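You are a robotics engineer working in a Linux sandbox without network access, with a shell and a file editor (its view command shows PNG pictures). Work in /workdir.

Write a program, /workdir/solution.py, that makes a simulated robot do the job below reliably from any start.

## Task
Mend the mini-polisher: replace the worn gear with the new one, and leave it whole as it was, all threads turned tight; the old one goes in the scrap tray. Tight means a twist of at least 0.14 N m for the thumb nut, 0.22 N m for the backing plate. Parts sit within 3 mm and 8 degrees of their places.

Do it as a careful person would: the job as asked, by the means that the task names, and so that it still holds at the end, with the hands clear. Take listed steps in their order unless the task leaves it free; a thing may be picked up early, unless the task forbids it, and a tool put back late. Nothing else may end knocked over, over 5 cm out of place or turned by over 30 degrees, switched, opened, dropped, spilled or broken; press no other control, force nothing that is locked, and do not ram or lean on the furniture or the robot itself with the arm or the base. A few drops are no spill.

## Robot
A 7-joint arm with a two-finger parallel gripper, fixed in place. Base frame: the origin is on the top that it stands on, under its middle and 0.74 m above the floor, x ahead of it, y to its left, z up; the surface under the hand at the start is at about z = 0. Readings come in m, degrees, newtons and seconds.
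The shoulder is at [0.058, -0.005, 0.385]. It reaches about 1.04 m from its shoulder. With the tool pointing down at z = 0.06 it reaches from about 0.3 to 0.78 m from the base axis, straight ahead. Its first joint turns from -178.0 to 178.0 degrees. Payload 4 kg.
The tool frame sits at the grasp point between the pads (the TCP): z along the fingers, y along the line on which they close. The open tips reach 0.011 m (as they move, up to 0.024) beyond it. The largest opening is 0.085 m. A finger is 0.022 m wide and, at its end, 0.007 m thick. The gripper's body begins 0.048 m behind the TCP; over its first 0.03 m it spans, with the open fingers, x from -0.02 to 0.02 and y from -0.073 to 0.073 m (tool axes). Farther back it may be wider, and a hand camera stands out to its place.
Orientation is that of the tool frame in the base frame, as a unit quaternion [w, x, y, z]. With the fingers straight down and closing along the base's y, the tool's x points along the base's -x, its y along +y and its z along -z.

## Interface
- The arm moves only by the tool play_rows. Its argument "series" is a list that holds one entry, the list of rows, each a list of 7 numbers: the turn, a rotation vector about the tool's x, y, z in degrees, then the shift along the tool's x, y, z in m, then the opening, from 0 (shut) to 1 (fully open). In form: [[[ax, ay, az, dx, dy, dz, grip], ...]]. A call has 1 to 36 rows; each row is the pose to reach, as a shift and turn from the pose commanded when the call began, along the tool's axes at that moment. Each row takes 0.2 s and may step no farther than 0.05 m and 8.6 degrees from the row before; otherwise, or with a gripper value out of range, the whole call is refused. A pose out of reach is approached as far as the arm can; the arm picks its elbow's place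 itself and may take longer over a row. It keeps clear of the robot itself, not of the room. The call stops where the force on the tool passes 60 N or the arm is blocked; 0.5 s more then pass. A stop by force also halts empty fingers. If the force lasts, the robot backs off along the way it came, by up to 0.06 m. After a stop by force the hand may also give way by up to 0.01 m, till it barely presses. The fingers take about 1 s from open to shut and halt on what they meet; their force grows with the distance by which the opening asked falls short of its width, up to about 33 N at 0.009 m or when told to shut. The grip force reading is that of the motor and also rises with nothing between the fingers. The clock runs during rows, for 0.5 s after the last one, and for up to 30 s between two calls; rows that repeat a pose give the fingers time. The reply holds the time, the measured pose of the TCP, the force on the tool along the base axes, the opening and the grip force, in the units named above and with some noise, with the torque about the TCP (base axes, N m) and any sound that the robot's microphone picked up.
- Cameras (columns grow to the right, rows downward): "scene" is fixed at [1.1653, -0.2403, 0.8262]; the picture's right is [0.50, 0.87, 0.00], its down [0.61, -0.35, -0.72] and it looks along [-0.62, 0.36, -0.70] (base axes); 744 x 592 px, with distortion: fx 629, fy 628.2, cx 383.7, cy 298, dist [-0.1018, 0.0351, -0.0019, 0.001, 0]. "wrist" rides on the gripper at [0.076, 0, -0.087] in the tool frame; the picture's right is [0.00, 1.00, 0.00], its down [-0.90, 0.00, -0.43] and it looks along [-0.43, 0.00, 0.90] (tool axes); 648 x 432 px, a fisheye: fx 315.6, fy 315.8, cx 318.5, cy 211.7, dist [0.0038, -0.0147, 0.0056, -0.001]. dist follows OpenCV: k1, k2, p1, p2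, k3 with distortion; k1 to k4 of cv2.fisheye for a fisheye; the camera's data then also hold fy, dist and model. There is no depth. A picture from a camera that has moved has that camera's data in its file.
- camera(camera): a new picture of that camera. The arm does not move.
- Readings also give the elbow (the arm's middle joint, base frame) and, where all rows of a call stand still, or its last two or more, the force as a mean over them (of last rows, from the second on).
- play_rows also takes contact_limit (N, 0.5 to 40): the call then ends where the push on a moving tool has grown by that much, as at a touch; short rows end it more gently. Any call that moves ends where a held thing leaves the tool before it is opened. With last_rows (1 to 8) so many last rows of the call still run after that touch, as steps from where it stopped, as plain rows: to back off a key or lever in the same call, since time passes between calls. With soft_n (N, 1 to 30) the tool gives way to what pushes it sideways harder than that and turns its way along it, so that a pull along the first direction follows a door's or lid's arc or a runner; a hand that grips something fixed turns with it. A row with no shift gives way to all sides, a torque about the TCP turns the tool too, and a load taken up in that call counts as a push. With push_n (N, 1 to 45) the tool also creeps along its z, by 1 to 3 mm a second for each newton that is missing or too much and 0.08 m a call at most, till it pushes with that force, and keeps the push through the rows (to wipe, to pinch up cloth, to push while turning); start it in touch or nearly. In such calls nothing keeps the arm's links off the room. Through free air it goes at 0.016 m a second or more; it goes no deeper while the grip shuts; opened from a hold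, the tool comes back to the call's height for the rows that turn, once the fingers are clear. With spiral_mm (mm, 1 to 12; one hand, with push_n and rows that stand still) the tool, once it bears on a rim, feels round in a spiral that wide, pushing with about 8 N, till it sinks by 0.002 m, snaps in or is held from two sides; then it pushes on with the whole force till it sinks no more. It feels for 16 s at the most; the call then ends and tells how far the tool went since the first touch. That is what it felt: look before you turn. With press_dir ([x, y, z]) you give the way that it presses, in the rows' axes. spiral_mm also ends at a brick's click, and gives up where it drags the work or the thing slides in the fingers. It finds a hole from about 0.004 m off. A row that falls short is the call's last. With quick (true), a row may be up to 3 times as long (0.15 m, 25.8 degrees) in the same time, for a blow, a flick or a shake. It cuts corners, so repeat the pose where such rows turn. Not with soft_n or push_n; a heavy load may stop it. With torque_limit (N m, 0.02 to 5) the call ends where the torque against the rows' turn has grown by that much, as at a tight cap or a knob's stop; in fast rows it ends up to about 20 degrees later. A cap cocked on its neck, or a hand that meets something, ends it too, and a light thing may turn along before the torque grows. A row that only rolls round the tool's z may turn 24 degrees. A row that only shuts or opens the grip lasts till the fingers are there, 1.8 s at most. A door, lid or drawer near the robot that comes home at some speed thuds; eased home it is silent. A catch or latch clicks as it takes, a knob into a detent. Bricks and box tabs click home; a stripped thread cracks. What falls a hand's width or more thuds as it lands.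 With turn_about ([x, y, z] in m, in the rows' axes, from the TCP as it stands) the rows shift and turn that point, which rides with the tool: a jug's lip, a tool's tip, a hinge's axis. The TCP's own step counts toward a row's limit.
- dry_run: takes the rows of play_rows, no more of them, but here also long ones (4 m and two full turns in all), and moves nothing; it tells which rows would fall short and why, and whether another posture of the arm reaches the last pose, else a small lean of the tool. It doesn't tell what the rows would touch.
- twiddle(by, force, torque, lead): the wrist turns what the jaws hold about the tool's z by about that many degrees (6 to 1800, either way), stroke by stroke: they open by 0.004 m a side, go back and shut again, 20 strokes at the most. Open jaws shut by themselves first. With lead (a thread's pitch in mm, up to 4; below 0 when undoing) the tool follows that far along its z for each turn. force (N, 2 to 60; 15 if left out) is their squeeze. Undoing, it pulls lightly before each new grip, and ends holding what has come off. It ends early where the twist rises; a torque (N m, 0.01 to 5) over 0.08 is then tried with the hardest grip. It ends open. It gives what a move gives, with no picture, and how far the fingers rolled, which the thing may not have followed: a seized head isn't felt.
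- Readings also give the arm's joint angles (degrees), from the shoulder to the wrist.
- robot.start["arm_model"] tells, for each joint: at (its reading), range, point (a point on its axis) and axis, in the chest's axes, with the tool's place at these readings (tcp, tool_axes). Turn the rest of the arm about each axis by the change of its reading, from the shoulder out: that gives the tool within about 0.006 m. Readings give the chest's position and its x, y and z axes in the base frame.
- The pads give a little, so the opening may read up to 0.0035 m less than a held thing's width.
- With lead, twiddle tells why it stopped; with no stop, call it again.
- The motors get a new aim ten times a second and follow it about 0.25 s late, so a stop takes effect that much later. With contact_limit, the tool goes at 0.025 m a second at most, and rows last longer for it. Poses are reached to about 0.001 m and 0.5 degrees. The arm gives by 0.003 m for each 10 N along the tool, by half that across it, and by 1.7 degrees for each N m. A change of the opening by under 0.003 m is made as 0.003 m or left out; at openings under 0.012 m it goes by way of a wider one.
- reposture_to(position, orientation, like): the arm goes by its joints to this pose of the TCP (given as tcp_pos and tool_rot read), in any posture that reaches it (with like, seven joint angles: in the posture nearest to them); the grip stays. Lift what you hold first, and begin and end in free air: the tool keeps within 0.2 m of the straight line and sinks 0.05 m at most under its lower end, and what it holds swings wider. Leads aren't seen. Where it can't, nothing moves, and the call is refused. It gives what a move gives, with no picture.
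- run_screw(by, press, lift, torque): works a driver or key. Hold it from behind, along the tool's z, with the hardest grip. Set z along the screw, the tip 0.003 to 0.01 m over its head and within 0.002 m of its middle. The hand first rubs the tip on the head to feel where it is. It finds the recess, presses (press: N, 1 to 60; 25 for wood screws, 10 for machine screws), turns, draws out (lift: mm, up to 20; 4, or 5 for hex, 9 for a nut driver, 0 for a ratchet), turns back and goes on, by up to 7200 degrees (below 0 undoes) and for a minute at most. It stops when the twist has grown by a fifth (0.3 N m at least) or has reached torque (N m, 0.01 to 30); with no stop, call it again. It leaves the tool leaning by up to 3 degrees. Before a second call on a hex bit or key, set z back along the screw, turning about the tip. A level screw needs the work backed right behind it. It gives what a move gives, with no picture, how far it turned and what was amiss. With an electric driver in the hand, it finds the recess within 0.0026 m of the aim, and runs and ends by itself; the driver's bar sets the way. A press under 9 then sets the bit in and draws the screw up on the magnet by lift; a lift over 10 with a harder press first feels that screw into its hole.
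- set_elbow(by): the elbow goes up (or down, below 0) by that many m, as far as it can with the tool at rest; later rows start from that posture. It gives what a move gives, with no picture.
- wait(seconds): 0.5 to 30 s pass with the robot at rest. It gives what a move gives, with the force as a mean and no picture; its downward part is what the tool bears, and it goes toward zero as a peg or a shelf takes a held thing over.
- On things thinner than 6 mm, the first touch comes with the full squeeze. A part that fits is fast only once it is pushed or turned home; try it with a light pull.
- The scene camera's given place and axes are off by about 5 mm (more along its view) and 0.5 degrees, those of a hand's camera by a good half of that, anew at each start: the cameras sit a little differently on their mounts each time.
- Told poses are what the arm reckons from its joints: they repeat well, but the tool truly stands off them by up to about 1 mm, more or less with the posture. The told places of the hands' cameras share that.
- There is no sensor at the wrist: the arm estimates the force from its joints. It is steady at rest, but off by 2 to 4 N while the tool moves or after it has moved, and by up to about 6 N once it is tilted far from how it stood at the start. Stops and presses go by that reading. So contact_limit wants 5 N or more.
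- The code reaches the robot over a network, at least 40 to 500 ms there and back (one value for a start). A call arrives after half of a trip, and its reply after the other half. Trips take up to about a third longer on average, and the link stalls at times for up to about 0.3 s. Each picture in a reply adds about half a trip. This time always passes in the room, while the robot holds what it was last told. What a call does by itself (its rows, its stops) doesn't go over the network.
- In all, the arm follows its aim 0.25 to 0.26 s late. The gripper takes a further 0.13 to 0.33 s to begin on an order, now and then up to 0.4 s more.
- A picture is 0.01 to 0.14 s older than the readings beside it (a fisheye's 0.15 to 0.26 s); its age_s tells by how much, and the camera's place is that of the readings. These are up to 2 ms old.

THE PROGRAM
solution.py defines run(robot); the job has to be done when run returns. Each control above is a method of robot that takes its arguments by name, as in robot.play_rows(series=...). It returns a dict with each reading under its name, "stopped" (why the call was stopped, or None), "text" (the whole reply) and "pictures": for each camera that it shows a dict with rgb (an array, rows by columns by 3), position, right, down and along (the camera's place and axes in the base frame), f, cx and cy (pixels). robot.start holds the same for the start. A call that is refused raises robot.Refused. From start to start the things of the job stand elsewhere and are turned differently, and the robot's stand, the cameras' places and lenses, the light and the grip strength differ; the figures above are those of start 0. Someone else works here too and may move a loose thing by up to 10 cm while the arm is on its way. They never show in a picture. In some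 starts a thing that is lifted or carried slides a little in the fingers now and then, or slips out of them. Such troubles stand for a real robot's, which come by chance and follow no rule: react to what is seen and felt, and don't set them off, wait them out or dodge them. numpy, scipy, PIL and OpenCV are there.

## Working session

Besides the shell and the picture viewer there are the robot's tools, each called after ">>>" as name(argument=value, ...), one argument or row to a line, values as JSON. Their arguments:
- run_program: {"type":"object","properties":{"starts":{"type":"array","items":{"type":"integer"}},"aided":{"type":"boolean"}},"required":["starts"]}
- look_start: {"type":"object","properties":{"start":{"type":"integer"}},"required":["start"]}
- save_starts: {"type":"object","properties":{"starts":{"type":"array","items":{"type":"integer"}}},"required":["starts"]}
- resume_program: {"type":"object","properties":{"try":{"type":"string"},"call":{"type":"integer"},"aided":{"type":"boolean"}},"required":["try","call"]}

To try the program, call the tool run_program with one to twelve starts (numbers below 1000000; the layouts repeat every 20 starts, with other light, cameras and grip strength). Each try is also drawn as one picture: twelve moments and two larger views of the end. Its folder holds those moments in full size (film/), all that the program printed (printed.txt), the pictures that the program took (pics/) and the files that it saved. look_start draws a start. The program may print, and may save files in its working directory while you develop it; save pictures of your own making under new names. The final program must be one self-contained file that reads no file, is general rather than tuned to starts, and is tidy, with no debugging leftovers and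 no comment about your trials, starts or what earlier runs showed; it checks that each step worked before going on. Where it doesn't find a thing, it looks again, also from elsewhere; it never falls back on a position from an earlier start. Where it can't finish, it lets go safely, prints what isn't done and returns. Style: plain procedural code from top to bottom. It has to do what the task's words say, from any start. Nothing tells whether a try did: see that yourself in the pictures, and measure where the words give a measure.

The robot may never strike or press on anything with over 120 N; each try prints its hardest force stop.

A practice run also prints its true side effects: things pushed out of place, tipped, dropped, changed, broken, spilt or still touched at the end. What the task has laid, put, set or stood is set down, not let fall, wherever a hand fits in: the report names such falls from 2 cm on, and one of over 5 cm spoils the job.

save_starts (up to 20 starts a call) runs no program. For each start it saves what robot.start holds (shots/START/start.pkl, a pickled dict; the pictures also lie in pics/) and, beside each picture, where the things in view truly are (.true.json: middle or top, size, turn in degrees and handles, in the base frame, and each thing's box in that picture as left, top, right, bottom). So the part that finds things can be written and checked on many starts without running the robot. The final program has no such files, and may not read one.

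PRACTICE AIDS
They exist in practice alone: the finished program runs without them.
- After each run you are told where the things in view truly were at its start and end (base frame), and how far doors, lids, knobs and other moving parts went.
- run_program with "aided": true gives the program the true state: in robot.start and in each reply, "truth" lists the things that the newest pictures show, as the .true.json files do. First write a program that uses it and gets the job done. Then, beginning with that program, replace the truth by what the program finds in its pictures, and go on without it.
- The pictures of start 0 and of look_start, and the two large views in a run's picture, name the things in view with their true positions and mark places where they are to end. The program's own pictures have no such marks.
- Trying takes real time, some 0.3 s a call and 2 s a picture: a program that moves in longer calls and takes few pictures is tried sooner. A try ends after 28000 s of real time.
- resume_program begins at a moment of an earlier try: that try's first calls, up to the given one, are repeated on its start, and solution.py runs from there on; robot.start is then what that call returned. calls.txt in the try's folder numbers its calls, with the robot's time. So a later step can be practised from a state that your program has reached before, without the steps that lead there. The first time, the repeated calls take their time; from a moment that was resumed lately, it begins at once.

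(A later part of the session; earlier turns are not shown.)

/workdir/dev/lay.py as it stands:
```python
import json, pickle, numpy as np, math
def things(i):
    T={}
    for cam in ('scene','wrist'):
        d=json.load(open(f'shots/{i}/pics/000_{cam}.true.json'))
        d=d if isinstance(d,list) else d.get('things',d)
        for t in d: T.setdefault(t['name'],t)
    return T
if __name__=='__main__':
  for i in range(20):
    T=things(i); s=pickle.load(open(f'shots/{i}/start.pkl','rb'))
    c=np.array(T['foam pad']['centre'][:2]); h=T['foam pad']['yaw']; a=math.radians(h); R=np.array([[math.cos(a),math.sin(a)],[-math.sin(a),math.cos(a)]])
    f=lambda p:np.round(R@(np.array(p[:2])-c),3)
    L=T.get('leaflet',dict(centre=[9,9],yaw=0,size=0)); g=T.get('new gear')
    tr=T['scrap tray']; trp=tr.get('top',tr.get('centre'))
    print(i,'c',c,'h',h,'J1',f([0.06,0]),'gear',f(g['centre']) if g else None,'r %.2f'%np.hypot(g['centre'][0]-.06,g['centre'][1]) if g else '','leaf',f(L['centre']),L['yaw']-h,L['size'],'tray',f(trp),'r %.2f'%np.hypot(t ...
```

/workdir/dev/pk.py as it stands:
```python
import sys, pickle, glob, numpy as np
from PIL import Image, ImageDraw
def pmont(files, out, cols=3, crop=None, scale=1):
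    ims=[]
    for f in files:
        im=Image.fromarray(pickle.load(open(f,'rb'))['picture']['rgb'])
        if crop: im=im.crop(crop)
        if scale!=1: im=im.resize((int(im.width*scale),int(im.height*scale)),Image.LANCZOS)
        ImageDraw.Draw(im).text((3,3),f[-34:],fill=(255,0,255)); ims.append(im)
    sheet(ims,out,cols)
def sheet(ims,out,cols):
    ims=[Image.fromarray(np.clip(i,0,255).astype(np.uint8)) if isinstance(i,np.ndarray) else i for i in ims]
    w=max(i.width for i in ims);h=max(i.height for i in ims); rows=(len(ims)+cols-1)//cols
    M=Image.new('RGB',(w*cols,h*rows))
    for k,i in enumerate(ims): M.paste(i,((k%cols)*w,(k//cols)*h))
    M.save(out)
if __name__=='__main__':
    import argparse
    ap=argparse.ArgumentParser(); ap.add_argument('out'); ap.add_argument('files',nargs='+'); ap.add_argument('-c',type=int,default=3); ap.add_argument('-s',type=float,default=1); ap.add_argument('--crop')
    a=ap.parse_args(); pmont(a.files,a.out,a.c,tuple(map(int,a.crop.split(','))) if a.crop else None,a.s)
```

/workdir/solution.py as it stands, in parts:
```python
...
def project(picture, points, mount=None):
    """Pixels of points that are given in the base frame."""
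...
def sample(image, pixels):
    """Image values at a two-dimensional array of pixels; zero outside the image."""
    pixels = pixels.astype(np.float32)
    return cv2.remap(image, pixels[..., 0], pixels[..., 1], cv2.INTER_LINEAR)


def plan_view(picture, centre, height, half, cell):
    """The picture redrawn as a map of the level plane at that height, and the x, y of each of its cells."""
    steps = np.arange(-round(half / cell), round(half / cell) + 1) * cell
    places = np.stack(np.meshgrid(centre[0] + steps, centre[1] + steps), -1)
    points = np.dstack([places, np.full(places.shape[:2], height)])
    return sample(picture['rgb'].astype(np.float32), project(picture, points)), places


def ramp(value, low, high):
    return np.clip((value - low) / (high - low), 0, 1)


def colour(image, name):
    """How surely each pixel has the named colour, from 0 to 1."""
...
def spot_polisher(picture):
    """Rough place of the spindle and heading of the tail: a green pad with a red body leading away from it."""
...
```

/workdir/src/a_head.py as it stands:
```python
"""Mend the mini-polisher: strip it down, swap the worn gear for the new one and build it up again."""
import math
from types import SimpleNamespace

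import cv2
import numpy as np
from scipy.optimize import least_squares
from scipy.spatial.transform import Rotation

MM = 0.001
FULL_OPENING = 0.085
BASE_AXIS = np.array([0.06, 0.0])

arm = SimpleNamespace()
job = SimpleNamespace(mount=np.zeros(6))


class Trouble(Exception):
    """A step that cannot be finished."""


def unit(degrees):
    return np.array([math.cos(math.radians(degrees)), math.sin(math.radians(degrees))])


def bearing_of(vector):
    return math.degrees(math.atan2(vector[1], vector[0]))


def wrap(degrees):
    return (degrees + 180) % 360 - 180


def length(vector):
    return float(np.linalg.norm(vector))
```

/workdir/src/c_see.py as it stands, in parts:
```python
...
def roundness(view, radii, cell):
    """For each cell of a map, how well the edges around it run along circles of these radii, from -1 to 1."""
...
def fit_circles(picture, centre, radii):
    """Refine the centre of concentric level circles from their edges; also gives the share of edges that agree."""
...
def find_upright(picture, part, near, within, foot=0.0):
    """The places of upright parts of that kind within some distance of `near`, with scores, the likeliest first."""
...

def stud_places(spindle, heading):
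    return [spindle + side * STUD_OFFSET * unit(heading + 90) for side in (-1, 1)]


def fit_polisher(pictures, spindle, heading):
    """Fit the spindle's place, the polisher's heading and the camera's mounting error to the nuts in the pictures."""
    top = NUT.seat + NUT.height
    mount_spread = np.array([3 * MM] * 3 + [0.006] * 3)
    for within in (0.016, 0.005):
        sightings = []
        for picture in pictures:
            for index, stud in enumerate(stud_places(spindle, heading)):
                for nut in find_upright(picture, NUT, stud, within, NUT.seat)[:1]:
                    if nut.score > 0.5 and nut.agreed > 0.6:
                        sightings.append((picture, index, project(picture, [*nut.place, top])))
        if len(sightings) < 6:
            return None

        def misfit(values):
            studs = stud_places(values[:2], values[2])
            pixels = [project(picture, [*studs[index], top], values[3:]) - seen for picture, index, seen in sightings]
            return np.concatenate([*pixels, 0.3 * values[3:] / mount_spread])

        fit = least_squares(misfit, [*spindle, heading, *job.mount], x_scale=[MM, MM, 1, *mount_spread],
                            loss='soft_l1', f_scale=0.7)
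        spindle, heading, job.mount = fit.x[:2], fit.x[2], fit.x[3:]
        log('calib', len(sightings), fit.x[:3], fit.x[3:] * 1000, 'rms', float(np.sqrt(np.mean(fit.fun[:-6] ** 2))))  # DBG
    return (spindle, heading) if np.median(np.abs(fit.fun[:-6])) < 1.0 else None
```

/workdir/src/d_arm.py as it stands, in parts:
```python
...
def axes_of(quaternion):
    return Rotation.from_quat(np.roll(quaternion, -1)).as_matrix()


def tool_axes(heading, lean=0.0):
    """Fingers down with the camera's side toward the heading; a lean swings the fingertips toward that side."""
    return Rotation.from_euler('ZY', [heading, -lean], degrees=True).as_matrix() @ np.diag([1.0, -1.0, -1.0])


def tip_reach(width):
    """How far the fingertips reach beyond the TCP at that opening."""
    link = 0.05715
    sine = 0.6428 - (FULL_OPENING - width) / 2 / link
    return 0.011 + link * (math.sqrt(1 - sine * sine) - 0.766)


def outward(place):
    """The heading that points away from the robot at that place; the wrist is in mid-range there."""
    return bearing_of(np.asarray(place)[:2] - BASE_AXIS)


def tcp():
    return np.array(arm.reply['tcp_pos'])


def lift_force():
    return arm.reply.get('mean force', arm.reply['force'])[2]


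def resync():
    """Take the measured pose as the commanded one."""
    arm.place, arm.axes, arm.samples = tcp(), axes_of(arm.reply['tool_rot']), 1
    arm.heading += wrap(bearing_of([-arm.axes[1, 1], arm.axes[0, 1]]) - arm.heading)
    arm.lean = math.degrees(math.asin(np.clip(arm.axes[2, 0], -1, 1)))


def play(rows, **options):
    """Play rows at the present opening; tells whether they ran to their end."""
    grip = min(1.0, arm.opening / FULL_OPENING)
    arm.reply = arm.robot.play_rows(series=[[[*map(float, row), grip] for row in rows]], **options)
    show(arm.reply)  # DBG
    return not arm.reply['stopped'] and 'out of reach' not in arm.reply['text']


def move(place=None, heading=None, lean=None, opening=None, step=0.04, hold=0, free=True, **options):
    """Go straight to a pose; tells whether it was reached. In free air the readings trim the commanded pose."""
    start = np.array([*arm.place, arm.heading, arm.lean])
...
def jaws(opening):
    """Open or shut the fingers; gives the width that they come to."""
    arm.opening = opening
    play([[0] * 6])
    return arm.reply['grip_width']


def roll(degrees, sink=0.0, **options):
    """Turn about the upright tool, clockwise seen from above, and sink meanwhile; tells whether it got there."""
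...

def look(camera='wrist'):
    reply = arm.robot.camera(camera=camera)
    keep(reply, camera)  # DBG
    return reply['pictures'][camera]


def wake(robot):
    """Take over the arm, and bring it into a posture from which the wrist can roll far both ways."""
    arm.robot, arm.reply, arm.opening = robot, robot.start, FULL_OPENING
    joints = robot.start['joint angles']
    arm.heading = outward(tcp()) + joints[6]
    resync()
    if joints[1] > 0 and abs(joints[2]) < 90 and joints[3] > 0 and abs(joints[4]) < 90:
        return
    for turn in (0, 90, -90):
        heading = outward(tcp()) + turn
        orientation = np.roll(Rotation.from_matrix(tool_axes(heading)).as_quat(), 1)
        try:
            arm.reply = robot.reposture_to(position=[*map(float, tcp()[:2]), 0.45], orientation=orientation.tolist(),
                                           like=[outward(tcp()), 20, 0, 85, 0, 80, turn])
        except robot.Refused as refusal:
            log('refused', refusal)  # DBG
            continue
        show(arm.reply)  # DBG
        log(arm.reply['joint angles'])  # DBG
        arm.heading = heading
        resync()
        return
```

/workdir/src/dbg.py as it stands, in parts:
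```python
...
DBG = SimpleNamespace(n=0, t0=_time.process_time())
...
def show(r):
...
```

View /tmp/free.png

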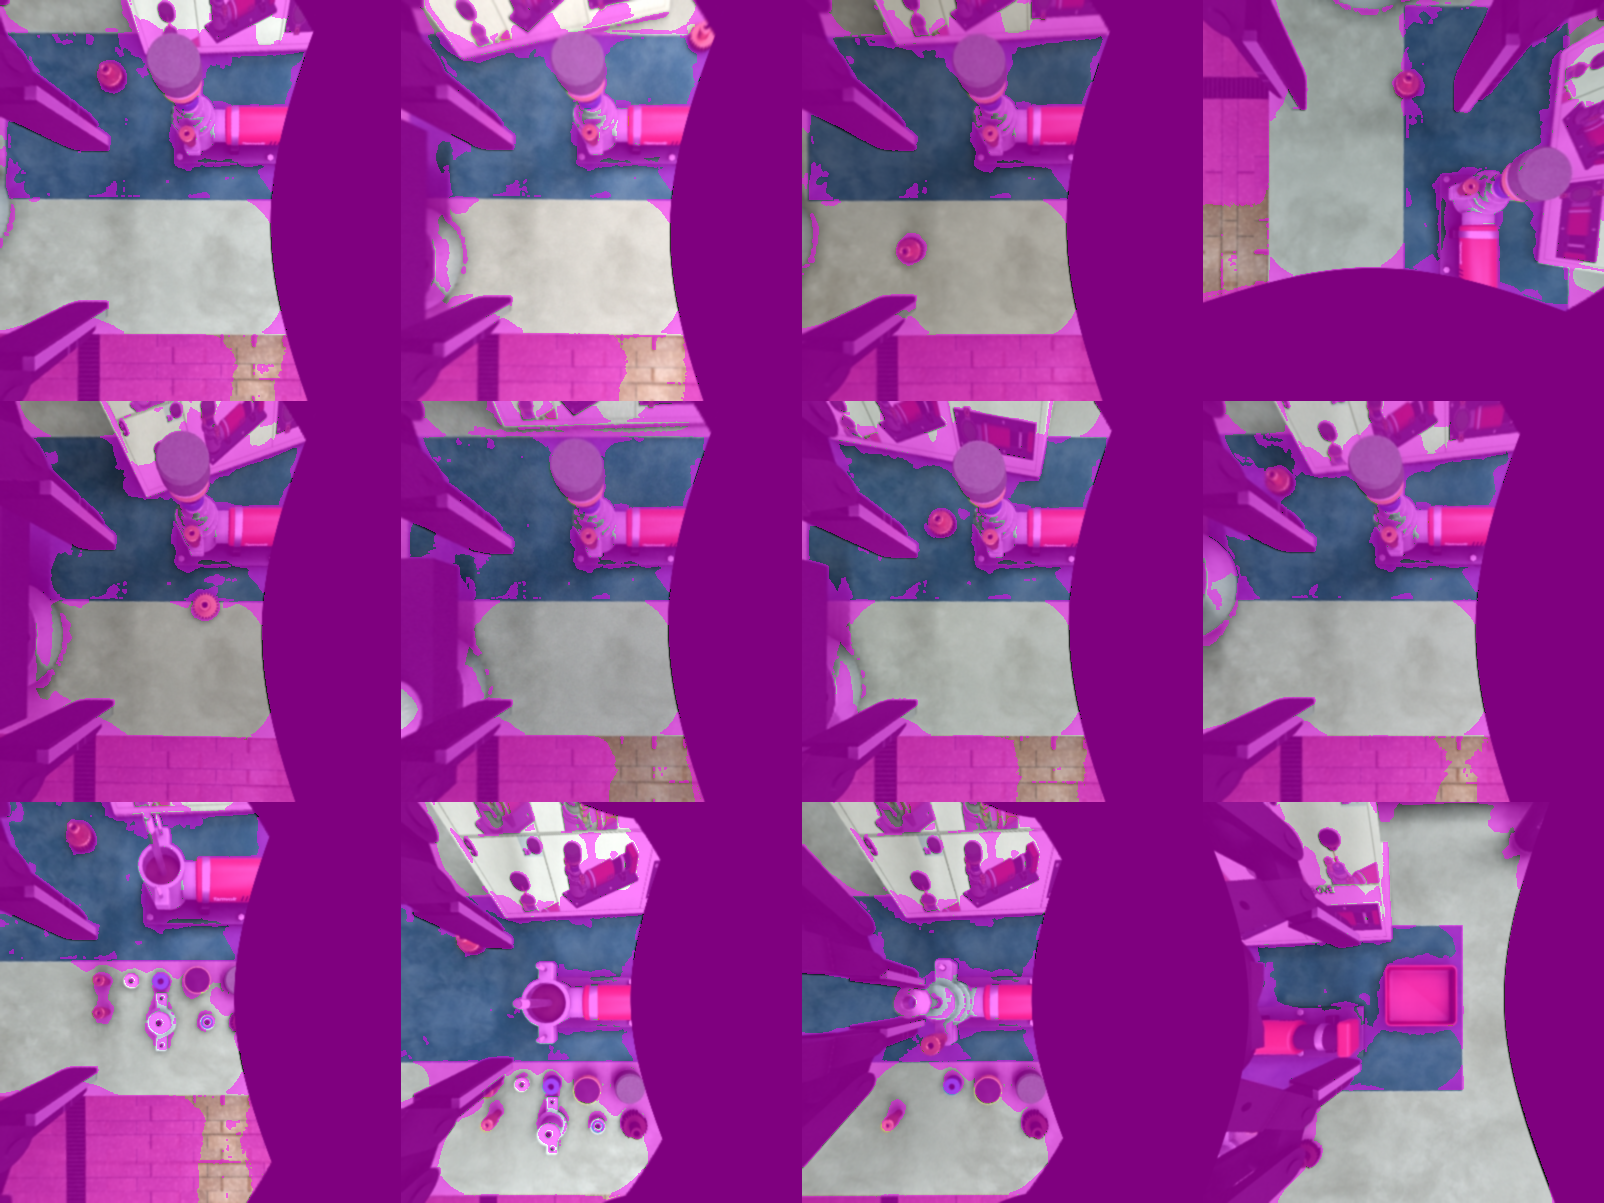

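```bash
cd /workdir; cat > src/a_parts.py <<'EOF'
def part_model(name, width, span, height, seat, grasp, edges, faces, stud=0, pitch=0.0, thread=0.0, twist=0.0,
               push_fit=False, squeeze=0.0):
    """A part, in mm. It is gripped across `width`, with the fingertips `grasp` above its foot, and its foot belongs at
    the height `seat`, on the spindle or on a stud. From above it shows circular `edges` and coloured rings (`faces`)."""
    return SimpleNamespace(name=name, width=width * MM, span=span * MM, height=height * MM, seat=seat * MM,
                           grasp=grasp * MM, edges=[r * MM for r in edges],
                           faces=[(inner * MM, outer * MM, tint) for inner, outer, tint in faces], stud=stud,
                           pitch=pitch * MM, thread=thread * MM, twist=twist, push_fit=push_fit, squeeze=squeeze * MM)


PAD = part_model('foam pad', 56, 56, 22, 142.5, 4, [27.5], [(0, 24, 'green')], squeeze=42)
PLATE = part_model('backing plate', 50, 50, 23, 119, 13, [22.8, 24.8], [(0, 20, 'dark')],
                   pitch=1.5, thread=5, twist=0.45)
COLLAR = part_model('dust collar', 32, 32, 12, 107, 1.5, [6, 15.6], [(7.5, 14, 'blue')])
SEAL = part_model('grease seal', 27, 27, 8, 99, 1.2, [5.2, 13.2], [(6.5, 12, 'pale')], push_fit=True)
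RIGHT_NUT, LEFT_NUT = (part_model(name, 22, 22, 26, 83, 15, [3.45, 10.4], [(4.5, 9.5, 'brass')],
                                  stud=side, pitch=1, thread=6, twist=0.24)
                       for name, side in (('right thumb nut', -1), ('left thumb nut', 1)))
COVER = part_model('gear cover', 42, 113, 24, 75, 12, [6, 20.6], [(8, 19, 'pale')])
BEARING = part_model('ball bearing', 30, 30, 9, 85, 1.2, [5, 7.8, 12.5, 14.6], [(8.5, 11.8, 'blue')], push_fit=True)
WORN_GEAR = part_model('worn gear', 22, 51, 22, 63, 13, [5.5, 10.5], [(6.5, 20, 'brown')])
NEW_GEAR = part_model('new gear', 22, 51, 22, 63, 13, [5.5, 10.5], [(6.5, 20, 'brass')])
TAKING_APART = [PAD, PLATE, COLLAR, SEAL, RIGHT_NUT, LEFT_NUT, COVER, BEARING, WORN_GEAR]
PUTTING_TOGETHER = [NEW_GEAR, BEARING, COVER, LEFT_NUT, RIGHT_NUT, SEAL, COLLAR, PLATE, PAD]

SPINDLE_TOP, STUD_TOP, STUD_OFFSET, EAR_HEIGHT = 0.131, 0.095, 0.046, 0.008
TRAY_AREA, TRAY_RIM, TRAY_FLOOR = 0.13 * 0.11, 0.03, 0.004
# The polisher as blocks: from, to (toward its tail), half width, height.
POLISHER_BLOCKS = [(-0.06, 0.25, 0.05, 0.01), (-0.035, 0.27, 0.035, 0.095), (-0.012, 0.012, 0.058, 0.11),
                   (-0.028, 0.028, 0.028, 0.165)]


EOF
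python3 - <<'EOF'
import re
s=open('/workdir/src/a_head.py').read()
s=s.replace('''BASE_AXIS = np.array([0.06, 0.0])
''','''BASE_AXIS = np.array([0.06, 0.0])
SHOULDER = np.array([0.06, 0.0, 0.385])
WRIST_TO_TCP = 0.31
STROKE = 300
''').replace("job = SimpleNamespace(mount=np.zeros(6))","job = SimpleNamespace()").replace('''    """A step that cannot be finished."""
''','''    """A step that cannot be finished."""


class Slipped(Exception):
    """The part is no longer between the fingers."""
''')
open('/workdir/src/a_head.py','w').write(s)
s=open('/workdir/src/c_see.py').read()
s=s.replace('''def stud_places(spindle, heading):
    return [spindle + side * STUD_OFFSET * unit(heading + 90) for side in (-1, 1)]
''','''def find_ears(picture, place, foot, expected):
    """The direction of the cover's ear that is nearest to the expected one, from the holes in its ears, or None."""
    cell = 0.6 * MM
    view, _ = plan_view(picture, place, foot + EAR_HEIGHT, STUD_OFFSET + 0.012, cell)
    directions = expected + np.arange(-90, 90, 1.0)
    spokes = np.array([unit(direction) for direction in directions]) * STUD_OFFSET / cell
    score = sample(roundness(view, [4 * MM], cell), len(view) // 2 + np.stack([spokes, -spokes]))
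    best = np.argmax(score.sum(0) + score.max(0))
    if score[:, best].max() < 0.55:
        return None
    side = 1 if score[0, best] >= score[1, best] else -1
    hole = [*(place + side * STUD_OFFSET * unit(directions[best])), foot + EAR_HEIGHT]
    hole, _ = fit_circles(picture, hole, [4 * MM])
    return expected + wrap(bearing_of(side * (hole[:2] - place)) - expected)


def find_tray(picture):
    """The middle of the red scrap tray, or None."""
    cell = 3 * MM
    red = (colour(picture['rgb'], 'red') > 0.6).astype(np.uint8)
    body = [[*on_polisher(x, y), z] for x in np.linspace(0.03, 0.275, 6) for y in (-0.036, 0.036) for z in (0.02, 0.1)]
    cv2.fillConvexPoly(red, cv2.convexHull(project(picture, body).astype(np.int32)), 0)
    view, places = plan_view({**picture, 'rgb': red}, job.spindle, TRAY_RIM, 0.6, cell)
    count, labels = cv2.connectedComponents(cv2.morphologyEx((view > 0.5).astype(np.uint8), cv2.MORPH_OPEN,
                                                             np.ones((5, 5))))
    best = (0.5, None)
    for label in range(1, count):
        inside = places[labels == label].astype(np.float32)
        middle, sides, _ = cv2.minAreaRect(inside)
        sizes = np.array([len(inside) * cell ** 2, sides[0] * sides[1]]) / TRAY_AREA
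        merit = np.minimum(sizes, 1 / np.maximum(sizes, 1e-6)).min()
        if merit > best[0] and min(sides) > 0.085:
            best = (merit, np.array(middle))
    return best[1]


def bench_room(picture, centre, half):
    """A map of how far each place on the bench is from anything that is not bare top or mat, and its cells' x, y."""
    cell = 2 * MM
    view, places = plan_view(picture, centre, 0.0, half, cell)
    view = cv2.GaussianBlur(view, (0, 0), 0.9)
    edges = cv2.morphologyEx(np.log(view + 40), cv2.MORPH_GRADIENT, np.ones((3, 3))).max(2) > 0.11
    grey = (view.max(2) < 1.25 * view.min(2)) & (view.min(2) > 70)
    mat = (colour(view, 'blue') > 0.5) & (view[..., 2] > 55)
    bare = np.pad((grey | mat) & ~edges, 1).astype(np.uint8)
    return cv2.distanceTransform(bare, cv2.DIST_L2, 5)[1:-1, 1:-1] * cell, places


def stud_places(spindle, heading):
    return [spindle + side * STUD_OFFSET * unit(heading + 90) for side in (-1, 1)]
''').replace("    top = NUT.seat + NUT.height\n","    top = LEFT_NUT.seat + LEFT_NUT.height\n").replace("find_upright(picture, NUT, stud, within, NUT.seat)","find_upright(picture, LEFT_NUT, stud, within, LEFT_NUT.seat)")
open('/workdir/src/c_see.py','w').write(s)
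s=open('/workdir/src/d_arm.py').read()
s=s.replace('''    show(arm.reply)  # DBG
    return not arm.reply['stopped']''','''    show(arm.reply)  # DBG
    if job.hold and ('left the tool' in (arm.reply['stopped'] or '') or not between_fingers(job.hold.part)):
        job.hold = None
        resync()
        raise Slipped
    return not arm.reply['stopped']''')
s=s.replace('''def play(rows''','''def between_fingers(part):
    if part.squeeze:
        return arm.reply['grip_force'] > 0.6
    return part.width - 4 * MM < arm.reply['grip_width'] < part.width + 3 * MM


def play(rows''')
s=s.replace('''def look(camera='wrist'):
''','''def look(camera='wrist'):
    """A picture, taken once the arm has come to rest."""
    arm.reply = arm.robot.wait(seconds=0.5)
    DBG.n += 1  # DBG
''')
s=s.replace('''def look(camera''','''def descend(height, beyond=5 * MM, step=2 * MM):
    """Go down gently to meet something with the TCP at about that height; gives how far above it the hand stands."""
    for _ in range(6):
        if move([*arm.place[:2], height - beyond], step=step, free=False, contact_limit=6):
            break
        stopped_at = tcp()[2]
        if stopped_at < height + 1.5 * MM:
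            break
        move(arm.place - [0, 0, 2.5 * MM], hold=2, free=False)
        if stopped_at - tcp()[2] < 1.2 * MM:
            move([*arm.place[:2], tcp()[2]], free=False)
            break
    return tcp()[2] - height


def shove(axis, rise):
    """Push or pull one step along an upright axis, allowing for the way the loaded arm bends outward."""
    load = tcp()[2] - arm.place[2] - rise / 2
    return move([*(axis - 0.42 * load * unit(outward(axis))), arm.place[2] + rise], hold=2, free=False)


def look(camera''')
open('/workdir/src/d_arm.py','w').write(s)
EOF
cat > src/e_plan.py <<'EOF'
# ---------------------------------------------------------------- room for the hand

def on_polisher(along, across):
    return job.spindle + along * unit(job.heading) + across * unit(job.heading + 90)


def post_of(part):
    """Where the spindle or stud of a part stands, and the height of its top."""
    if part.stud:
        return on_polisher(0, part.stud * STUD_OFFSET), STUD_TOP
    return job.spindle, max(SPINDLE_TOP, part.seat)


def polisher_gap(points):
    """The level distance from each point to those bits of the polisher that reach up to it."""
    points = np.asarray(points)
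    along, across = ((points[..., :2] - job.spindle) @ unit(job.heading + turn) for turn in (0, 90))
    gap = np.ones(along.shape)
    for start, end, half_width, top in POLISHER_BLOCKS:
        distance = np.hypot(along - np.clip(along, start, end), across - np.clip(across, -half_width, half_width))
        gap = np.where(points[..., 2] < top + 0.01, np.minimum(gap, distance), gap)
    return gap


def hand_points(place, axes, opening):
    """Points on the outside of the fingers, and of the rest of the hand with its camera, in the base frame."""
    fingers = [[x, side * (opening / 2 + y), tip_reach(opening) - z]
               for x in (-0.011, 0, 0.011) for side in (-1, 1) for y, z in ((0.002, 0), (0.008, 0), (0.014, 0.025))]
    knuckles = [[x, side * (0.045 + opening / 3), -0.045] for x in (-0.02, 0.02) for side in (-1, 1)]
    palm = [[*(0.045 * unit(angle)), z] for angle in range(0, 360, 45) for z in (-0.085, -0.14)]
    camera = [[x, y, -0.075] for x in (0.06, 0.1) for y in (-0.025, 0.025)]
    return place + np.array(fingers) @ axes.T, place + np.array(knuckles + palm + camera) @ axes.T


def in_reach(place, axes):
    return 0.255 < length(place - WRIST_TO_TCP * axes[:, 2] - SHOULDER) < 0.715


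def reachable_heading(heading, place):
    """The same heading, counted so that the wrist has it within its range at that place."""
    return outward(place) + wrap(heading - outward(place))


def pose_cost(place, heading, lean, opening, room=None):
    """How unfit a low pose of the hand is: out of reach, near the polisher or over things on the bench."""
    axes = tool_axes(heading, lean)
    fingers, body = hand_points(place, axes, opening)
    cost = 100.0 * (not in_reach(place, axes) or not in_reach(place + [0, 0, 0.05], axes))
    cost += 100.0 * (abs(wrap(heading - outward(place))) > 160 or body[:, 2].min() < 0.012)
    cost += 30 * ramp(polisher_gap(fingers).min(), 0.006, 0) + 30 * ramp(polisher_gap(body).min(), 0.02, 0)
    if room is not None:
        gaps, places = room
        cell = places[0, 1, 0] - places[0, 0, 0]
        for points, weight in ((fingers, 3), (body, 3)):
            cost += weight * np.mean(sample(gaps, (points[None, :, :2] - places[0, 0]) / cell) < 0.004)
    return cost


def travel(place, heading, lean=0.0, opening=None, height=0.0):
    """Go to above a place, high enough for the hand and what it holds to pass over the polisher."""
    below_tcp = length(job.hold.foot) if job.hold else tip_reach(0)
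    height = max(height, job.stack_top + 0.014 + below_tcp)
    if arm.place[2] < height - 0.004:
        move([*arm.place[:2], height], opening=arm.opening)
    heading = reachable_heading(heading, place)
    if abs(arm.lean) < 0.5 and abs(heading - arm.heading) > 60:
        on_the_way = outward(arm.place) + np.clip(heading - outward(arm.place), -STROKE / 2, STROKE / 2)
        roll(arm.heading - on_the_way)
    if not move([*place[:2], height], heading, lean, opening):
        return move([*place[:2], height], heading, lean)
    return True


def look_at(place, heading=None, height=0.25):
    """A picture of the bench around a place, from as near above it as the arm can come."""
    heading = job.heading if heading is None else heading
    stand = place - 0.03 * unit(heading) - BASE_AXIS
    travel(BASE_AXIS + stand / length(stand) * np.clip(length(stand), 0.3, 0.66), heading, height=height)
    return look()


def room_for(part, room):
    """The best free spot on the bench for a part in a map of the room there, and how much is to spare around it."""
    gaps, places = room
    gaps = np.minimum(gaps, polisher_gap(np.dstack([places, np.zeros(gaps.shape)])) - 0.05)
    for other in TAKING_APART + [NEW_GEAR]:
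        if other is not part and other.name in job.places:
            gaps = np.minimum(gaps, np.linalg.norm(places - job.places[other.name], axis=2) - other.span / 2)
    radius = np.linalg.norm(places - BASE_AXIS, axis=2)
    spare = np.where((radius > 0.34) & (radius < 0.66), gaps - part.span / 2, -1.0)
    merit = 20 * np.minimum(spare, 0.032) - np.linalg.norm(places - job.spindle, axis=2)
    best = np.unravel_index(np.argmax(merit), merit.shape)
    return places[best], float(spare[best])


EOF
cat > src/f_hand.py <<'EOF'
# ---------------------------------------------------------------- holding, picking up and setting down

def take_hold(part, foot, upright_lean=0.0):
    """Note how the part sits in the hand: where its foot is, and the lean of the tool at which it stands upright."""
    job.hold = SimpleNamespace(part=part, foot=(foot - tcp()) @ arm.axes * [1, 0, 1], lean=upright_lean, seen=None)


def let_go(part):
    job.hold = None
    jaws(part.width + 10 * MM)


def tcp_for(foot, heading):
    """Where the TCP must be for the held part to stand upright with its foot there."""
    return np.asarray(foot) - tool_axes(heading, job.hold.lean) @ job.hold.foot


def see_in_hand():
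    """How the held part seems to sit: its shift in the tool's x and y, and that of the cover's ear; None if unseen."""
    picture, part = look(), job.hold.part
    axes = axes_of(arm.reply['tool_rot'])
    foot = tcp() + axes @ job.hold.foot
    found = find_upright(picture, part, foot[:2], 0.006, foot[2])
    truth(part.name[-6:])  # DBG
    log('in hand', part.name, 'hold', job.hold.foot * 1000, [(np.round((f.place - foot[:2]) @ axes[:2, :2] * 1000, 2).tolist(), round(f.score, 2), round(f.agreed, 2)) for f in found])  # DBG
    if not found:
        return None
    ear = 0.0
    if part is COVER:
        ears = find_ears(picture, found[0].place, foot[2], arm.heading)
        log('ears', ears, bearing_of(axes[:, 0]))  # DBG
        if ears is None:
            return None
        ear = math.radians(wrap(ears - bearing_of(axes[:, 0]))) * STUD_OFFSET
    return np.array([*(found[0].place - foot[:2]) @ axes[:2, :2], ear])


def spot_part(picture, part, near, within):
    """Where a picture shows the part upright on the bench, leaving out its twin; None if it does not."""
    twins = [job.places[other.name] for other in TAKING_APART + [NEW_GEAR]
             if other is not part and other.name in job.places and other.faces[0][2] == part.faces[0][2]]
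    found = find_upright(picture, part, near, within)
    truth(part.name[-6:])  # DBG
    log('spot', part.name, [(np.round(f.place, 4).tolist(), round(f.score, 2), round(f.agreed, 2)) for f in found])  # DBG
    for seen in found:
        if seen.score > 0.5 and all(length(seen.place - twin) > 0.015 for twin in twins):
            seen.ears = find_ears(picture, seen.place, 0.0, job.ears) if part is COVER else 0.0
            if seen.ears is not None and polisher_gap([*seen.place, 0.0]) > 0:
                return seen
    return None


def search(part):
    """Look for a part where it was last seen and then all around the polisher."""
    around = [on_polisher(along, across * job.side) for along, across in
              ((0, 0.2), (-0.15, 0), (0, -0.15), (0.2, 0.2), (-0.2, 0.2), (0.25, -0.1), (-0.2, -0.15), (0.35, 0.1))]
    last = job.places.get(part.name, job.spindle)
    around.sort(key=lambda place: length(place - last))
    for index, place in enumerate([last, last] + around):
        picture = look_at(place, job.heading + 90 * job.side * (index == 1), 0.3 if index else 0.2)
        seen = spot_part(picture, part, place, 0.22 if index else 0.13)
        if seen:
            job.places[part.name] = seen.place
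            return seen, picture
    raise Trouble(f'the {part.name} is nowhere to be seen')


def grasp_place(part, place, heading, lean):
    tips = np.array([*place, part.grasp + 0.011 * abs(math.sin(math.radians(lean)))])
    return tips - tip_reach(part.squeeze or part.width) * tool_axes(heading, lean)[:, 2]


def plan_grasp(part, seen, picture):
    """The heading and lean at which the hand best gets at a part on the bench."""
    room = bench_room(picture, seen.place, 0.15)
    wish = job.heading if not part.pitch else outward(seen.place) + 120
    headings = [seen.ears, seen.ears + 180] if part is COVER else wish + np.arange(-180, 180, 15)

    def cost(pose):
        heading, lean = pose
        return (pose_cost(grasp_place(part, seen.place, heading, lean), heading, lean, part.width + 14 * MM, room)
                + 4 * (lean != 0) + abs(lean) / 10 + abs(wrap(heading - (seen.ears if part is COVER else wish))) / 200)

    heading, lean = min(((h, lean) for h in headings for lean in (0, 8, -8, 16, -16, 24, 32)), key=cost)
    log('plan', part.name, heading, lean, cost((heading, lean)))  # DBG
    return reachable_heading(heading, seen.place), lean


def pick_up(part):
    """Find a part on the bench, look at it again from close by and grip it."""
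    for _ in range(6):
        seen, picture = search(part)
        heading, lean = plan_grasp(part, seen, picture)
        hover = grasp_place(part, seen.place, heading, lean) + [0, 0, 0.04]
        travel(hover, heading, lean, part.width + 14 * MM)
        move(hover)
        close = spot_part(look(), part, seen.place, 0.012)
        if not close:
            continue
        job.places[part.name] = close.place
        if part is COVER:
            job.ears = close.ears
            heading += (close.ears - heading + 90) % 180 - 90
        place = grasp_place(part, close.place, heading, lean)
        move(place + [0, 0, part.height - part.grasp + 6 * MM], heading)
        if descend(place[2], beyond=0, step=4 * MM) > 4.5 * MM:
            continue
        jaws(part.squeeze)
        if between_fingers(part):
            take_hold(part, np.array([*close.place, 0.0]), lean)
            return
        jaws(part.width + 14 * MM)
    raise Trouble(f'the {part.name} cannot be picked up')


def set_down(spot):
    """Stand the held part on the bench; it stays in the hand if the bench is not felt where it should be."""
    part, lean = job.hold.part, job.hold.lean
    heading = min(arm.heading + np.arange(-180, 180, 15), key=lambda h: abs(h - arm.heading) / 200
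                  + 100 * (abs(h - outward(spot)) > STROKE / 2)
                  + pose_cost(tcp_for([*spot, 0], h), h, lean, part.width + 10 * MM))
    place, turn = tcp_for([*spot, 0], heading), heading - arm.heading
    travel(place, heading, lean)
    move(place + [0, 0, 0.03])
    if not -0.011 < descend(place[2], beyond=0.012, step=3 * MM) < 0.018:
        return False
    let_go(part)
    job.places[part.name] = spot
    move(arm.place + [0, 0, 0.04])
    return True


def survey_parking(height=0.25):
    middle = on_polisher(0.03, 0.22 * job.side)
    job.room = bench_room(look_at(middle, height=height), middle, 0.3)


def park():
    """Stand the held part on a free spot beside the polisher."""
    part = job.hold.part
    for attempt in range(4):
        spot, spare = room_for(part, job.room)
        log('park', part.name, spot, spare)  # DBG
        if (spare > 0.018 or attempt and spare > 0.008) and set_down(spot):
            survey_parking()
            return
        survey_parking(0.25 + 0.03 * attempt)
    raise Trouble(f'there is no room to set down the {part.name}')


def scrap():
    """Lay the held part in the scrap tray, leaning the hand as far as it takes to reach there."""
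    part = job.hold.part
    for attempt in range(6):
        heading = outward(job.tray)
        spot = job.tray - 0.008 * unit(heading)

        def pose(lean):
            dip = part.span / 2 * abs(math.sin(math.radians(lean - job.hold.lean)))
            return np.array([*spot, TRAY_FLOOR + dip]) - tool_axes(heading, lean) @ job.hold.foot

        lean = next((lean for lean in range(0, 45, 2) if in_reach(pose(lean), tool_axes(heading, lean))), 45)
        travel(pose(lean)[:2] - 0.03 * unit(heading), heading, max(lean, 15))
        seen = find_tray(look())
        log('tray', seen, job.tray, lean)  # DBG
        if seen is None:
            seen = find_tray(look('scene'))
        if seen is None or length(seen - job.tray) > 0.01:
            job.tray = job.tray if seen is None else seen
            if seen is not None or attempt < 2:
                continue
        spot = (job.tray if seen is None else seen) - 0.008 * unit(heading)
        move(pose(lean) + [0, 0, 0.09], lean=lean)
        move(pose(lean) + [0, 0, TRAY_RIM + 0.008])
        if -0.011 < descend(pose(lean)[2], beyond=0.012, step=3 * MM) < 0.015:
            let_go(part)
            job.places[part.name] = spot
            move(arm.place + [0, 0, 0.09])
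            picture, tray = look(), job.tray
            found = find_upright(picture, part, spot, 0.06, TRAY_FLOOR)
            truth('worn')  # DBG
            log('in tray', [(np.round(f.place, 4).tolist(), round(f.score, 2), round(f.agreed, 2)) for f in found])  # DBG
            return
    raise Trouble(f'the {part.name} cannot be laid in the scrap tray')


EOF
cat > src/g_work.py <<'EOF'
# ---------------------------------------------------------------- work on the polisher

def working_heading(part, post, undoing):
    if part.pitch:
        return outward(post) + (-STROKE if undoing else STROKE) / 2
    return job.heading + 90 * job.side if part is COVER else job.heading


def feel_on_post(part):
    """Touch the part from above with a fingertip either side of its post; gives the height of its foot, or None."""
    post, post_top = post_of(part)
    opening = 14 * MM
    seated = part.seat + part.height + tip_reach(opening)
    travel(post, arm.heading if part.pitch else job.heading, opening=opening)
    move([*post, seated + post_top - part.seat + 5 * MM], hold=2)
    excess = descend(seated, beyond=5 * MM, step=4 * MM)
    log('feel', part.name, excess * 1000)  # DBG
    return part.seat + excess if excess > -3.5 * MM else None


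def holds_on_thread(post):
    """Pull lightly on the gripped part; tells whether its thread holds it, and if so slackens the pull again."""
    start, commanded = tcp()[2], arm.place.copy()
    shove(post, 6 * MM)
    if tcp()[2] - start > 4.3 * MM:
        return False
    move(commanded, free=False)
    return True


def unscrew(part, foot):
    """Undo a threaded part stroke by stroke until it comes away in the hand."""
    post, _ = post_of(part)
    for _ in range(18):
        jaws(0)
        if not between_fingers(part):
            raise Slipped
        rise = np.clip(part.seat + part.thread + 0.5 * MM - foot, 0, part.pitch * STROKE / 360)
        roll(-STROKE, -rise)
        foot += rise
        if foot > part.seat + part.thread - 0.3 * MM and not holds_on_thread(post):
            return
        jaws(part.width + 8 * MM)
        roll(arm.heading - outward(post) + STROKE / 2)
    raise Trouble(f'the {part.name} does not come off its thread')


def take_off(part, foot):
    """Lift the part whose foot is at that height off its spindle or stud."""
    post, post_top = post_of(part)
    grasp = part.grasp + tip_reach(part.squeeze or part.width)
    travel(post, working_heading(part, post, True), opening=part.width + (14 if part.squeeze else 10) * MM)
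    move([*post, foot + part.height - part.grasp + grasp + 6 * MM])
    if descend(foot + grasp, beyond=0, step=4 * MM) > 3 * MM:
        raise Slipped
    if part.pitch:
        unscrew(part, foot)
        foot = tcp()[2] - grasp
    else:
        jaws(part.squeeze)
    if not between_fingers(part):
        jaws(part.width + 10 * MM)
        raise Slipped
    take_hold(part, np.array([*post, foot]))
    if part.push_fit:
        while tcp()[2] - grasp < post_top + 2 * MM and arm.place[2] < post_top + grasp + 0.03:
            shove(post, 5 * MM)
    move([*post, max(post_top + grasp + 0.014, arm.place[2])], step=0.01)


def remove(part):
    """Take a part off the polisher and put it by; if it gets away, find it and take it again."""
    job.places[part.name] = post_of(part)[0]
    for attempt in range(8):
        try:
            foot = feel_on_post(part) if attempt else part.seat
            if foot is None:
                pick_up(part)
            else:
                take_off(part, foot)
            job.stack_top = max(SPINDLE_TOP, part.seat)
            scrap() if part is WORN_GEAR else park()
            return
        except Slipped:
            log('SLIPPED', part.name)  # DBG
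            job.places[part.name] = tcp()[:2]
            jaws(part.width + 10 * MM)
    raise Trouble(f'the {part.name} keeps slipping from the fingers')


def bring_over(part):
    """Carry the part just picked up to above its post; tells whether it still sits in the hand as it was gripped."""
    post, post_top = post_of(part)
    if job.hold.lean:
        return False
    gripped = None if part.squeeze else see_in_hand()
    heading = working_heading(part, post, False)
    if part is COVER:
        heading += arm.heading - job.ears
    travel(tcp_for([*post, 0], heading), heading)
    move(tcp_for([*post, post_top + 6 * MM], arm.heading))
    if part.squeeze:
        return True
    now = see_in_hand()
    return gripped is not None and now is not None and length(now - gripped) < 0.7 * MM


def lower_onto_post(part):
    """Lower the held part over its post, feeling around for it if need be; tells whether it went on."""
    post, post_top = post_of(part)
    rest = post_top - 1.7 * MM if part.push_fit else part.seat + part.thread
    heading, start = arm.heading, post_top + 3 * MM
    nudges = [np.zeros(2)] + [size * unit(angle) for size, count in ((1.1 * MM, 6), (2.2 * MM, 8))
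                              for angle in heading + np.arange(count) * 360 / count]
    for index, nudge in enumerate(nudges):
        turn = (0, 1.5, -1.5)[index % 3] if part is COVER else 0
        move(tcp_for([*(post + nudge), start], heading + turn), heading + turn, free=False)
        excess = descend(tcp_for([*post, rest], heading)[2], step=(2 if rest > post_top - 0.015 else 3) * MM)
        log('lowered', part.name, index, excess * 1000)  # DBG
        if excess < (1.4 if part.push_fit else 2.5) * MM or part.squeeze:
            return True
        start = rest + excess + 2.5 * MM
        move(arm.place + [0, 0, 2.5 * MM], free=False)
    return False


def start_push_fit(part):
    """Push the held part a short way down the spindle, no harder than the fingers can hold it."""
    axis, start = tcp()[:2], tcp()[2]
    for _ in range(8):
        shove(axis, -3 * MM)
        if start - tcp()[2] > 8 * MM or lift_force() > 19:
            break
    move([*axis, tcp()[2]], free=False)
    return True


def start_thread(part):
    """Turn the held part on its post under light pressure until the thread has it."""
    post, _ = post_of(part)
    move(arm.place - [0, 0, 1 * MM], free=False)
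    for stroke in range(3):
        if stroke:
            move([*arm.place[:2], tcp()[2] + 1.5 * MM], free=False)
            roll(-STROKE)
            move(arm.place - [0, 0, 3.5 * MM], free=False)
        roll(STROKE, part.pitch * STROKE / 360)
        move([*arm.place[:2], tcp()[2]], free=False)
        if holds_on_thread(post):
            return True
        descend(arm.place[2] - 6 * MM)
    return False


def twisted_tight(part):
    """Let the wrist try the twist that the part is to have; tells whether the part stood up to it."""
    arm.reply = arm.robot.twiddle(by=60, force=30, torque=part.twist, lead=part.pitch / MM)
    show(arm.reply)  # DBG
    arm.opening = arm.reply['grip_width']
    arm.heading = outward(arm.place) + arm.reply['joint angles'][6]
    resync()
    return 'rose' in (arm.reply['stopped'] or '')


def screw_home(part):
    """Run a started part down its thread and tighten it."""
    post, _ = post_of(part)
    lowest = part.seat + part.grasp + tip_reach(part.width)
    turned = STROKE
    for _ in range(16):
        move([*post, arm.place[2]], opening=part.width + 8 * MM, hold=3, free=False)
        roll(arm.heading - outward(post) - STROKE / 2)
        jaws(0)
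        start = arm.heading
        sink = np.clip(arm.place[2] - lowest, 0, part.pitch * STROKE / 360)
        free_run = roll(STROKE, sink, torque_limit=part.twist * (0.9 if part.stud else 0.7))
        turned += start - arm.heading
        log('turned', turned)  # DBG
        if not free_run or turned > 360 * part.thread / part.pitch + STROKE:
            jaws(part.width + 8 * MM)
            if twisted_tight(part):
                return True
    return False


def press_home(part):
    """With the fingertips resting on a push-fit part, press it down until it is seated."""
    post, _ = post_of(part)
    seated = part.seat + part.height + tip_reach(arm.opening)
    for _ in range(24):
        shove(post, -5 * MM)
        if lift_force() > (25 if tcp()[2] < seated + 1.2 * MM else 48):
            break
    move([*post, tcp()[2]], free=False)
    return part.seat + tcp()[2] - seated


def put_on(part):
    """Get the held part onto its post and let go of it there; tells whether that worked."""
    if not (bring_over(part) and lower_onto_post(part)):
        return False
    if part.push_fit and not start_push_fit(part) or part.pitch and not start_thread(part):
        return False
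    job.places.pop(part.name)
    job.hold = None
    if part.pitch and not screw_home(part):
        raise Trouble(f'the {part.name} does not come tight')
    jaws(part.width + (14 if part.squeeze else 10) * MM)
    return True


def sits_centred(part):
    """Tells whether a picture from straight above shows the part on the spindle's axis."""
    travel(job.spindle - 0.076 * unit(job.heading), job.heading, height=0.22)
    found = find_upright(look(), part, job.spindle, 0.02, part.seat)
    truth(part.name)  # DBG
    log('centred', [(np.round((f.place - job.spindle) * 1000, 2).tolist(), round(f.score, 2), round(f.agreed, 2)) for f in found])  # DBG
    return bool(found) and length(found[0].place - job.spindle) < 2 * MM


def install(part):
    """Fetch a part, fit it and check that it is home; if it is not, take it off and start over."""
    on_post = False
    for _ in range(10):
        try:
            fitted = False
            if not on_post:
                pick_up(part)
                fitted = put_on(part)
                if not fitted:
                    log('NOT ON', part.name)  # DBG
                    park()
                    continue
            job.stack_top = max(SPINDLE_TOP, part.seat + part.height)
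            foot, on_post = feel_on_post(part), False
            if foot is None:
                continue
            if part.push_fit:
                foot = press_home(part)
            log('foot', part.name, (foot - part.seat) * 1000)  # DBG
            if foot < part.seat + 2 * MM and (fitted or not part.pitch) and (part is not PAD or sits_centred(part)):
                job.places.pop(part.name, None)
                return
            take_off(part, foot)
            park()
        except Slipped:
            log('SLIPPED', part.name)  # DBG
            job.places[part.name] = tcp()[:2]
            on_post = length(tcp()[:2] - post_of(part)[0]) < 0.04
            jaws(part.width + 10 * MM)
    raise Trouble(f'the {part.name} cannot be fitted')


EOF
cat > src/h_run.py <<'EOF'
# ---------------------------------------------------------------- the job

def locate_polisher():
    """Find the polisher roughly, looking from other places too if need be."""
    pictures = list(arm.robot.start['pictures'].values())
    for direction in (0, 50, -50, 100, -100, None):
        for picture in pictures:
            rough = spot_polisher(picture)
            if rough:
                travel(rough[0], rough[1], height=0.33)
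                close = spot_polisher(look())
                if close:
                    return close
        if direction is not None:
            for step in np.linspace(outward(arm.place), direction, 4)[1:]:
                move([*(BASE_AXIS + 0.45 * unit(step)), 0.42], step)
            pictures = [look(), look('scene')]
    raise Trouble('the polisher is nowhere to be seen')


def survey():
    """Measure the polisher and the camera's mount, and find the free side of the bench, the new gear and the tray."""
    for attempt in range(3):
        job.spindle, job.heading = locate_polisher()
        pictures = []
        for turn in (0, 90, 180, -90):
            heading = outward(job.spindle) + np.clip(wrap(job.heading + turn - outward(job.spindle)), -155, 155)
            travel(job.spindle, heading, height=0.205 + 0.02 * attempt)
            pictures.append(look())
        wide = [look_at(on_polisher(0.05, 0.17 * side), height=0.31) for side in (1, -1)]
        fitted = fit_polisher(pictures + wide, job.spindle, job.heading)
        if fitted:
            break
    else:
        raise Trouble('the thumb nuts cannot be made out')
    job.spindle, job.heading = fitted
    rooms = {side: bench_room(picture, on_polisher(0.03, 0.22 * side), 0.3) for side, picture in zip((1, -1), wide)}
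    job.side = max(rooms, key=lambda side: np.sum(rooms[side][0][50:-50, 50:-50] > 0.04))
    job.room, job.ears = rooms[job.side], job.heading + 90 * job.side
    log('side', job.side, [np.sum(r[0][50:-50, 50:-50] > 0.04) for r in rooms.values()])  # DBG
    gears = [seen for picture in wide + pictures for seen in [spot_part(picture, NEW_GEAR, job.spindle, 0.36)] if seen]
    if gears:
        job.places[NEW_GEAR.name] = max(gears, key=lambda seen: seen.score).place
    search(NEW_GEAR)
    job.tray = find_tray(look('scene'))
    for along, across in ((0.35, 0), (0.2, 0.2), (0.2, -0.2), (-0.15, 0)):
        if job.tray is None:
            job.tray = find_tray(look_at(on_polisher(along, across), height=0.35))
    truth('tray'); log('tray', job.tray)  # DBG
    if job.tray is None:
        raise Trouble('the scrap tray is nowhere to be seen')


def withdraw():
    """Set down whatever is still in the hand, and raise the open hand clear."""
    try:
        if job.hold:
            park()
    except (Trouble, Slipped):
        if job.hold:
            descend(0.02, step=4 * MM)
            let_go(job.hold.part)
    if arm.opening < 0.01:
        jaws(arm.reply['grip_width'] + 10 * MM)
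    move([*arm.place[:2], max(arm.place[2], 0.28)])


def run(robot):
    job.mount, job.hold, job.places, job.stack_top = np.zeros(6), None, {}, PAD.seat + PAD.height
    steps = [('find the polisher, the new gear and the scrap tray', survey, ())]
    steps += [(f'take off the {part.name}', remove, (part,)) for part in TAKING_APART]
    steps += [(f'fit the {part.name}', install, (part,)) for part in PUTTING_TOGETHER]
    wake(robot)
    for index, (_, step, arguments) in enumerate(steps):
        try:
            log('=====', steps[index][0]); DBG.part = arguments[0].name if arguments else None  # DBG
            step(*arguments)
        except (Trouble, robot.Refused) as trouble:
            print(f'Stopped: {trouble}. Not done:', '; '.join(words for words, _, _ in steps[index:]))
            break
    else:
        print('The new gear is in, the polisher is whole and tight, and the worn gear is in the scrap tray.')
    withdraw()
    look('scene'); truth('')  # DBG
EOF
cat > dev/build.py <<'EOF'
import sys, glob, re
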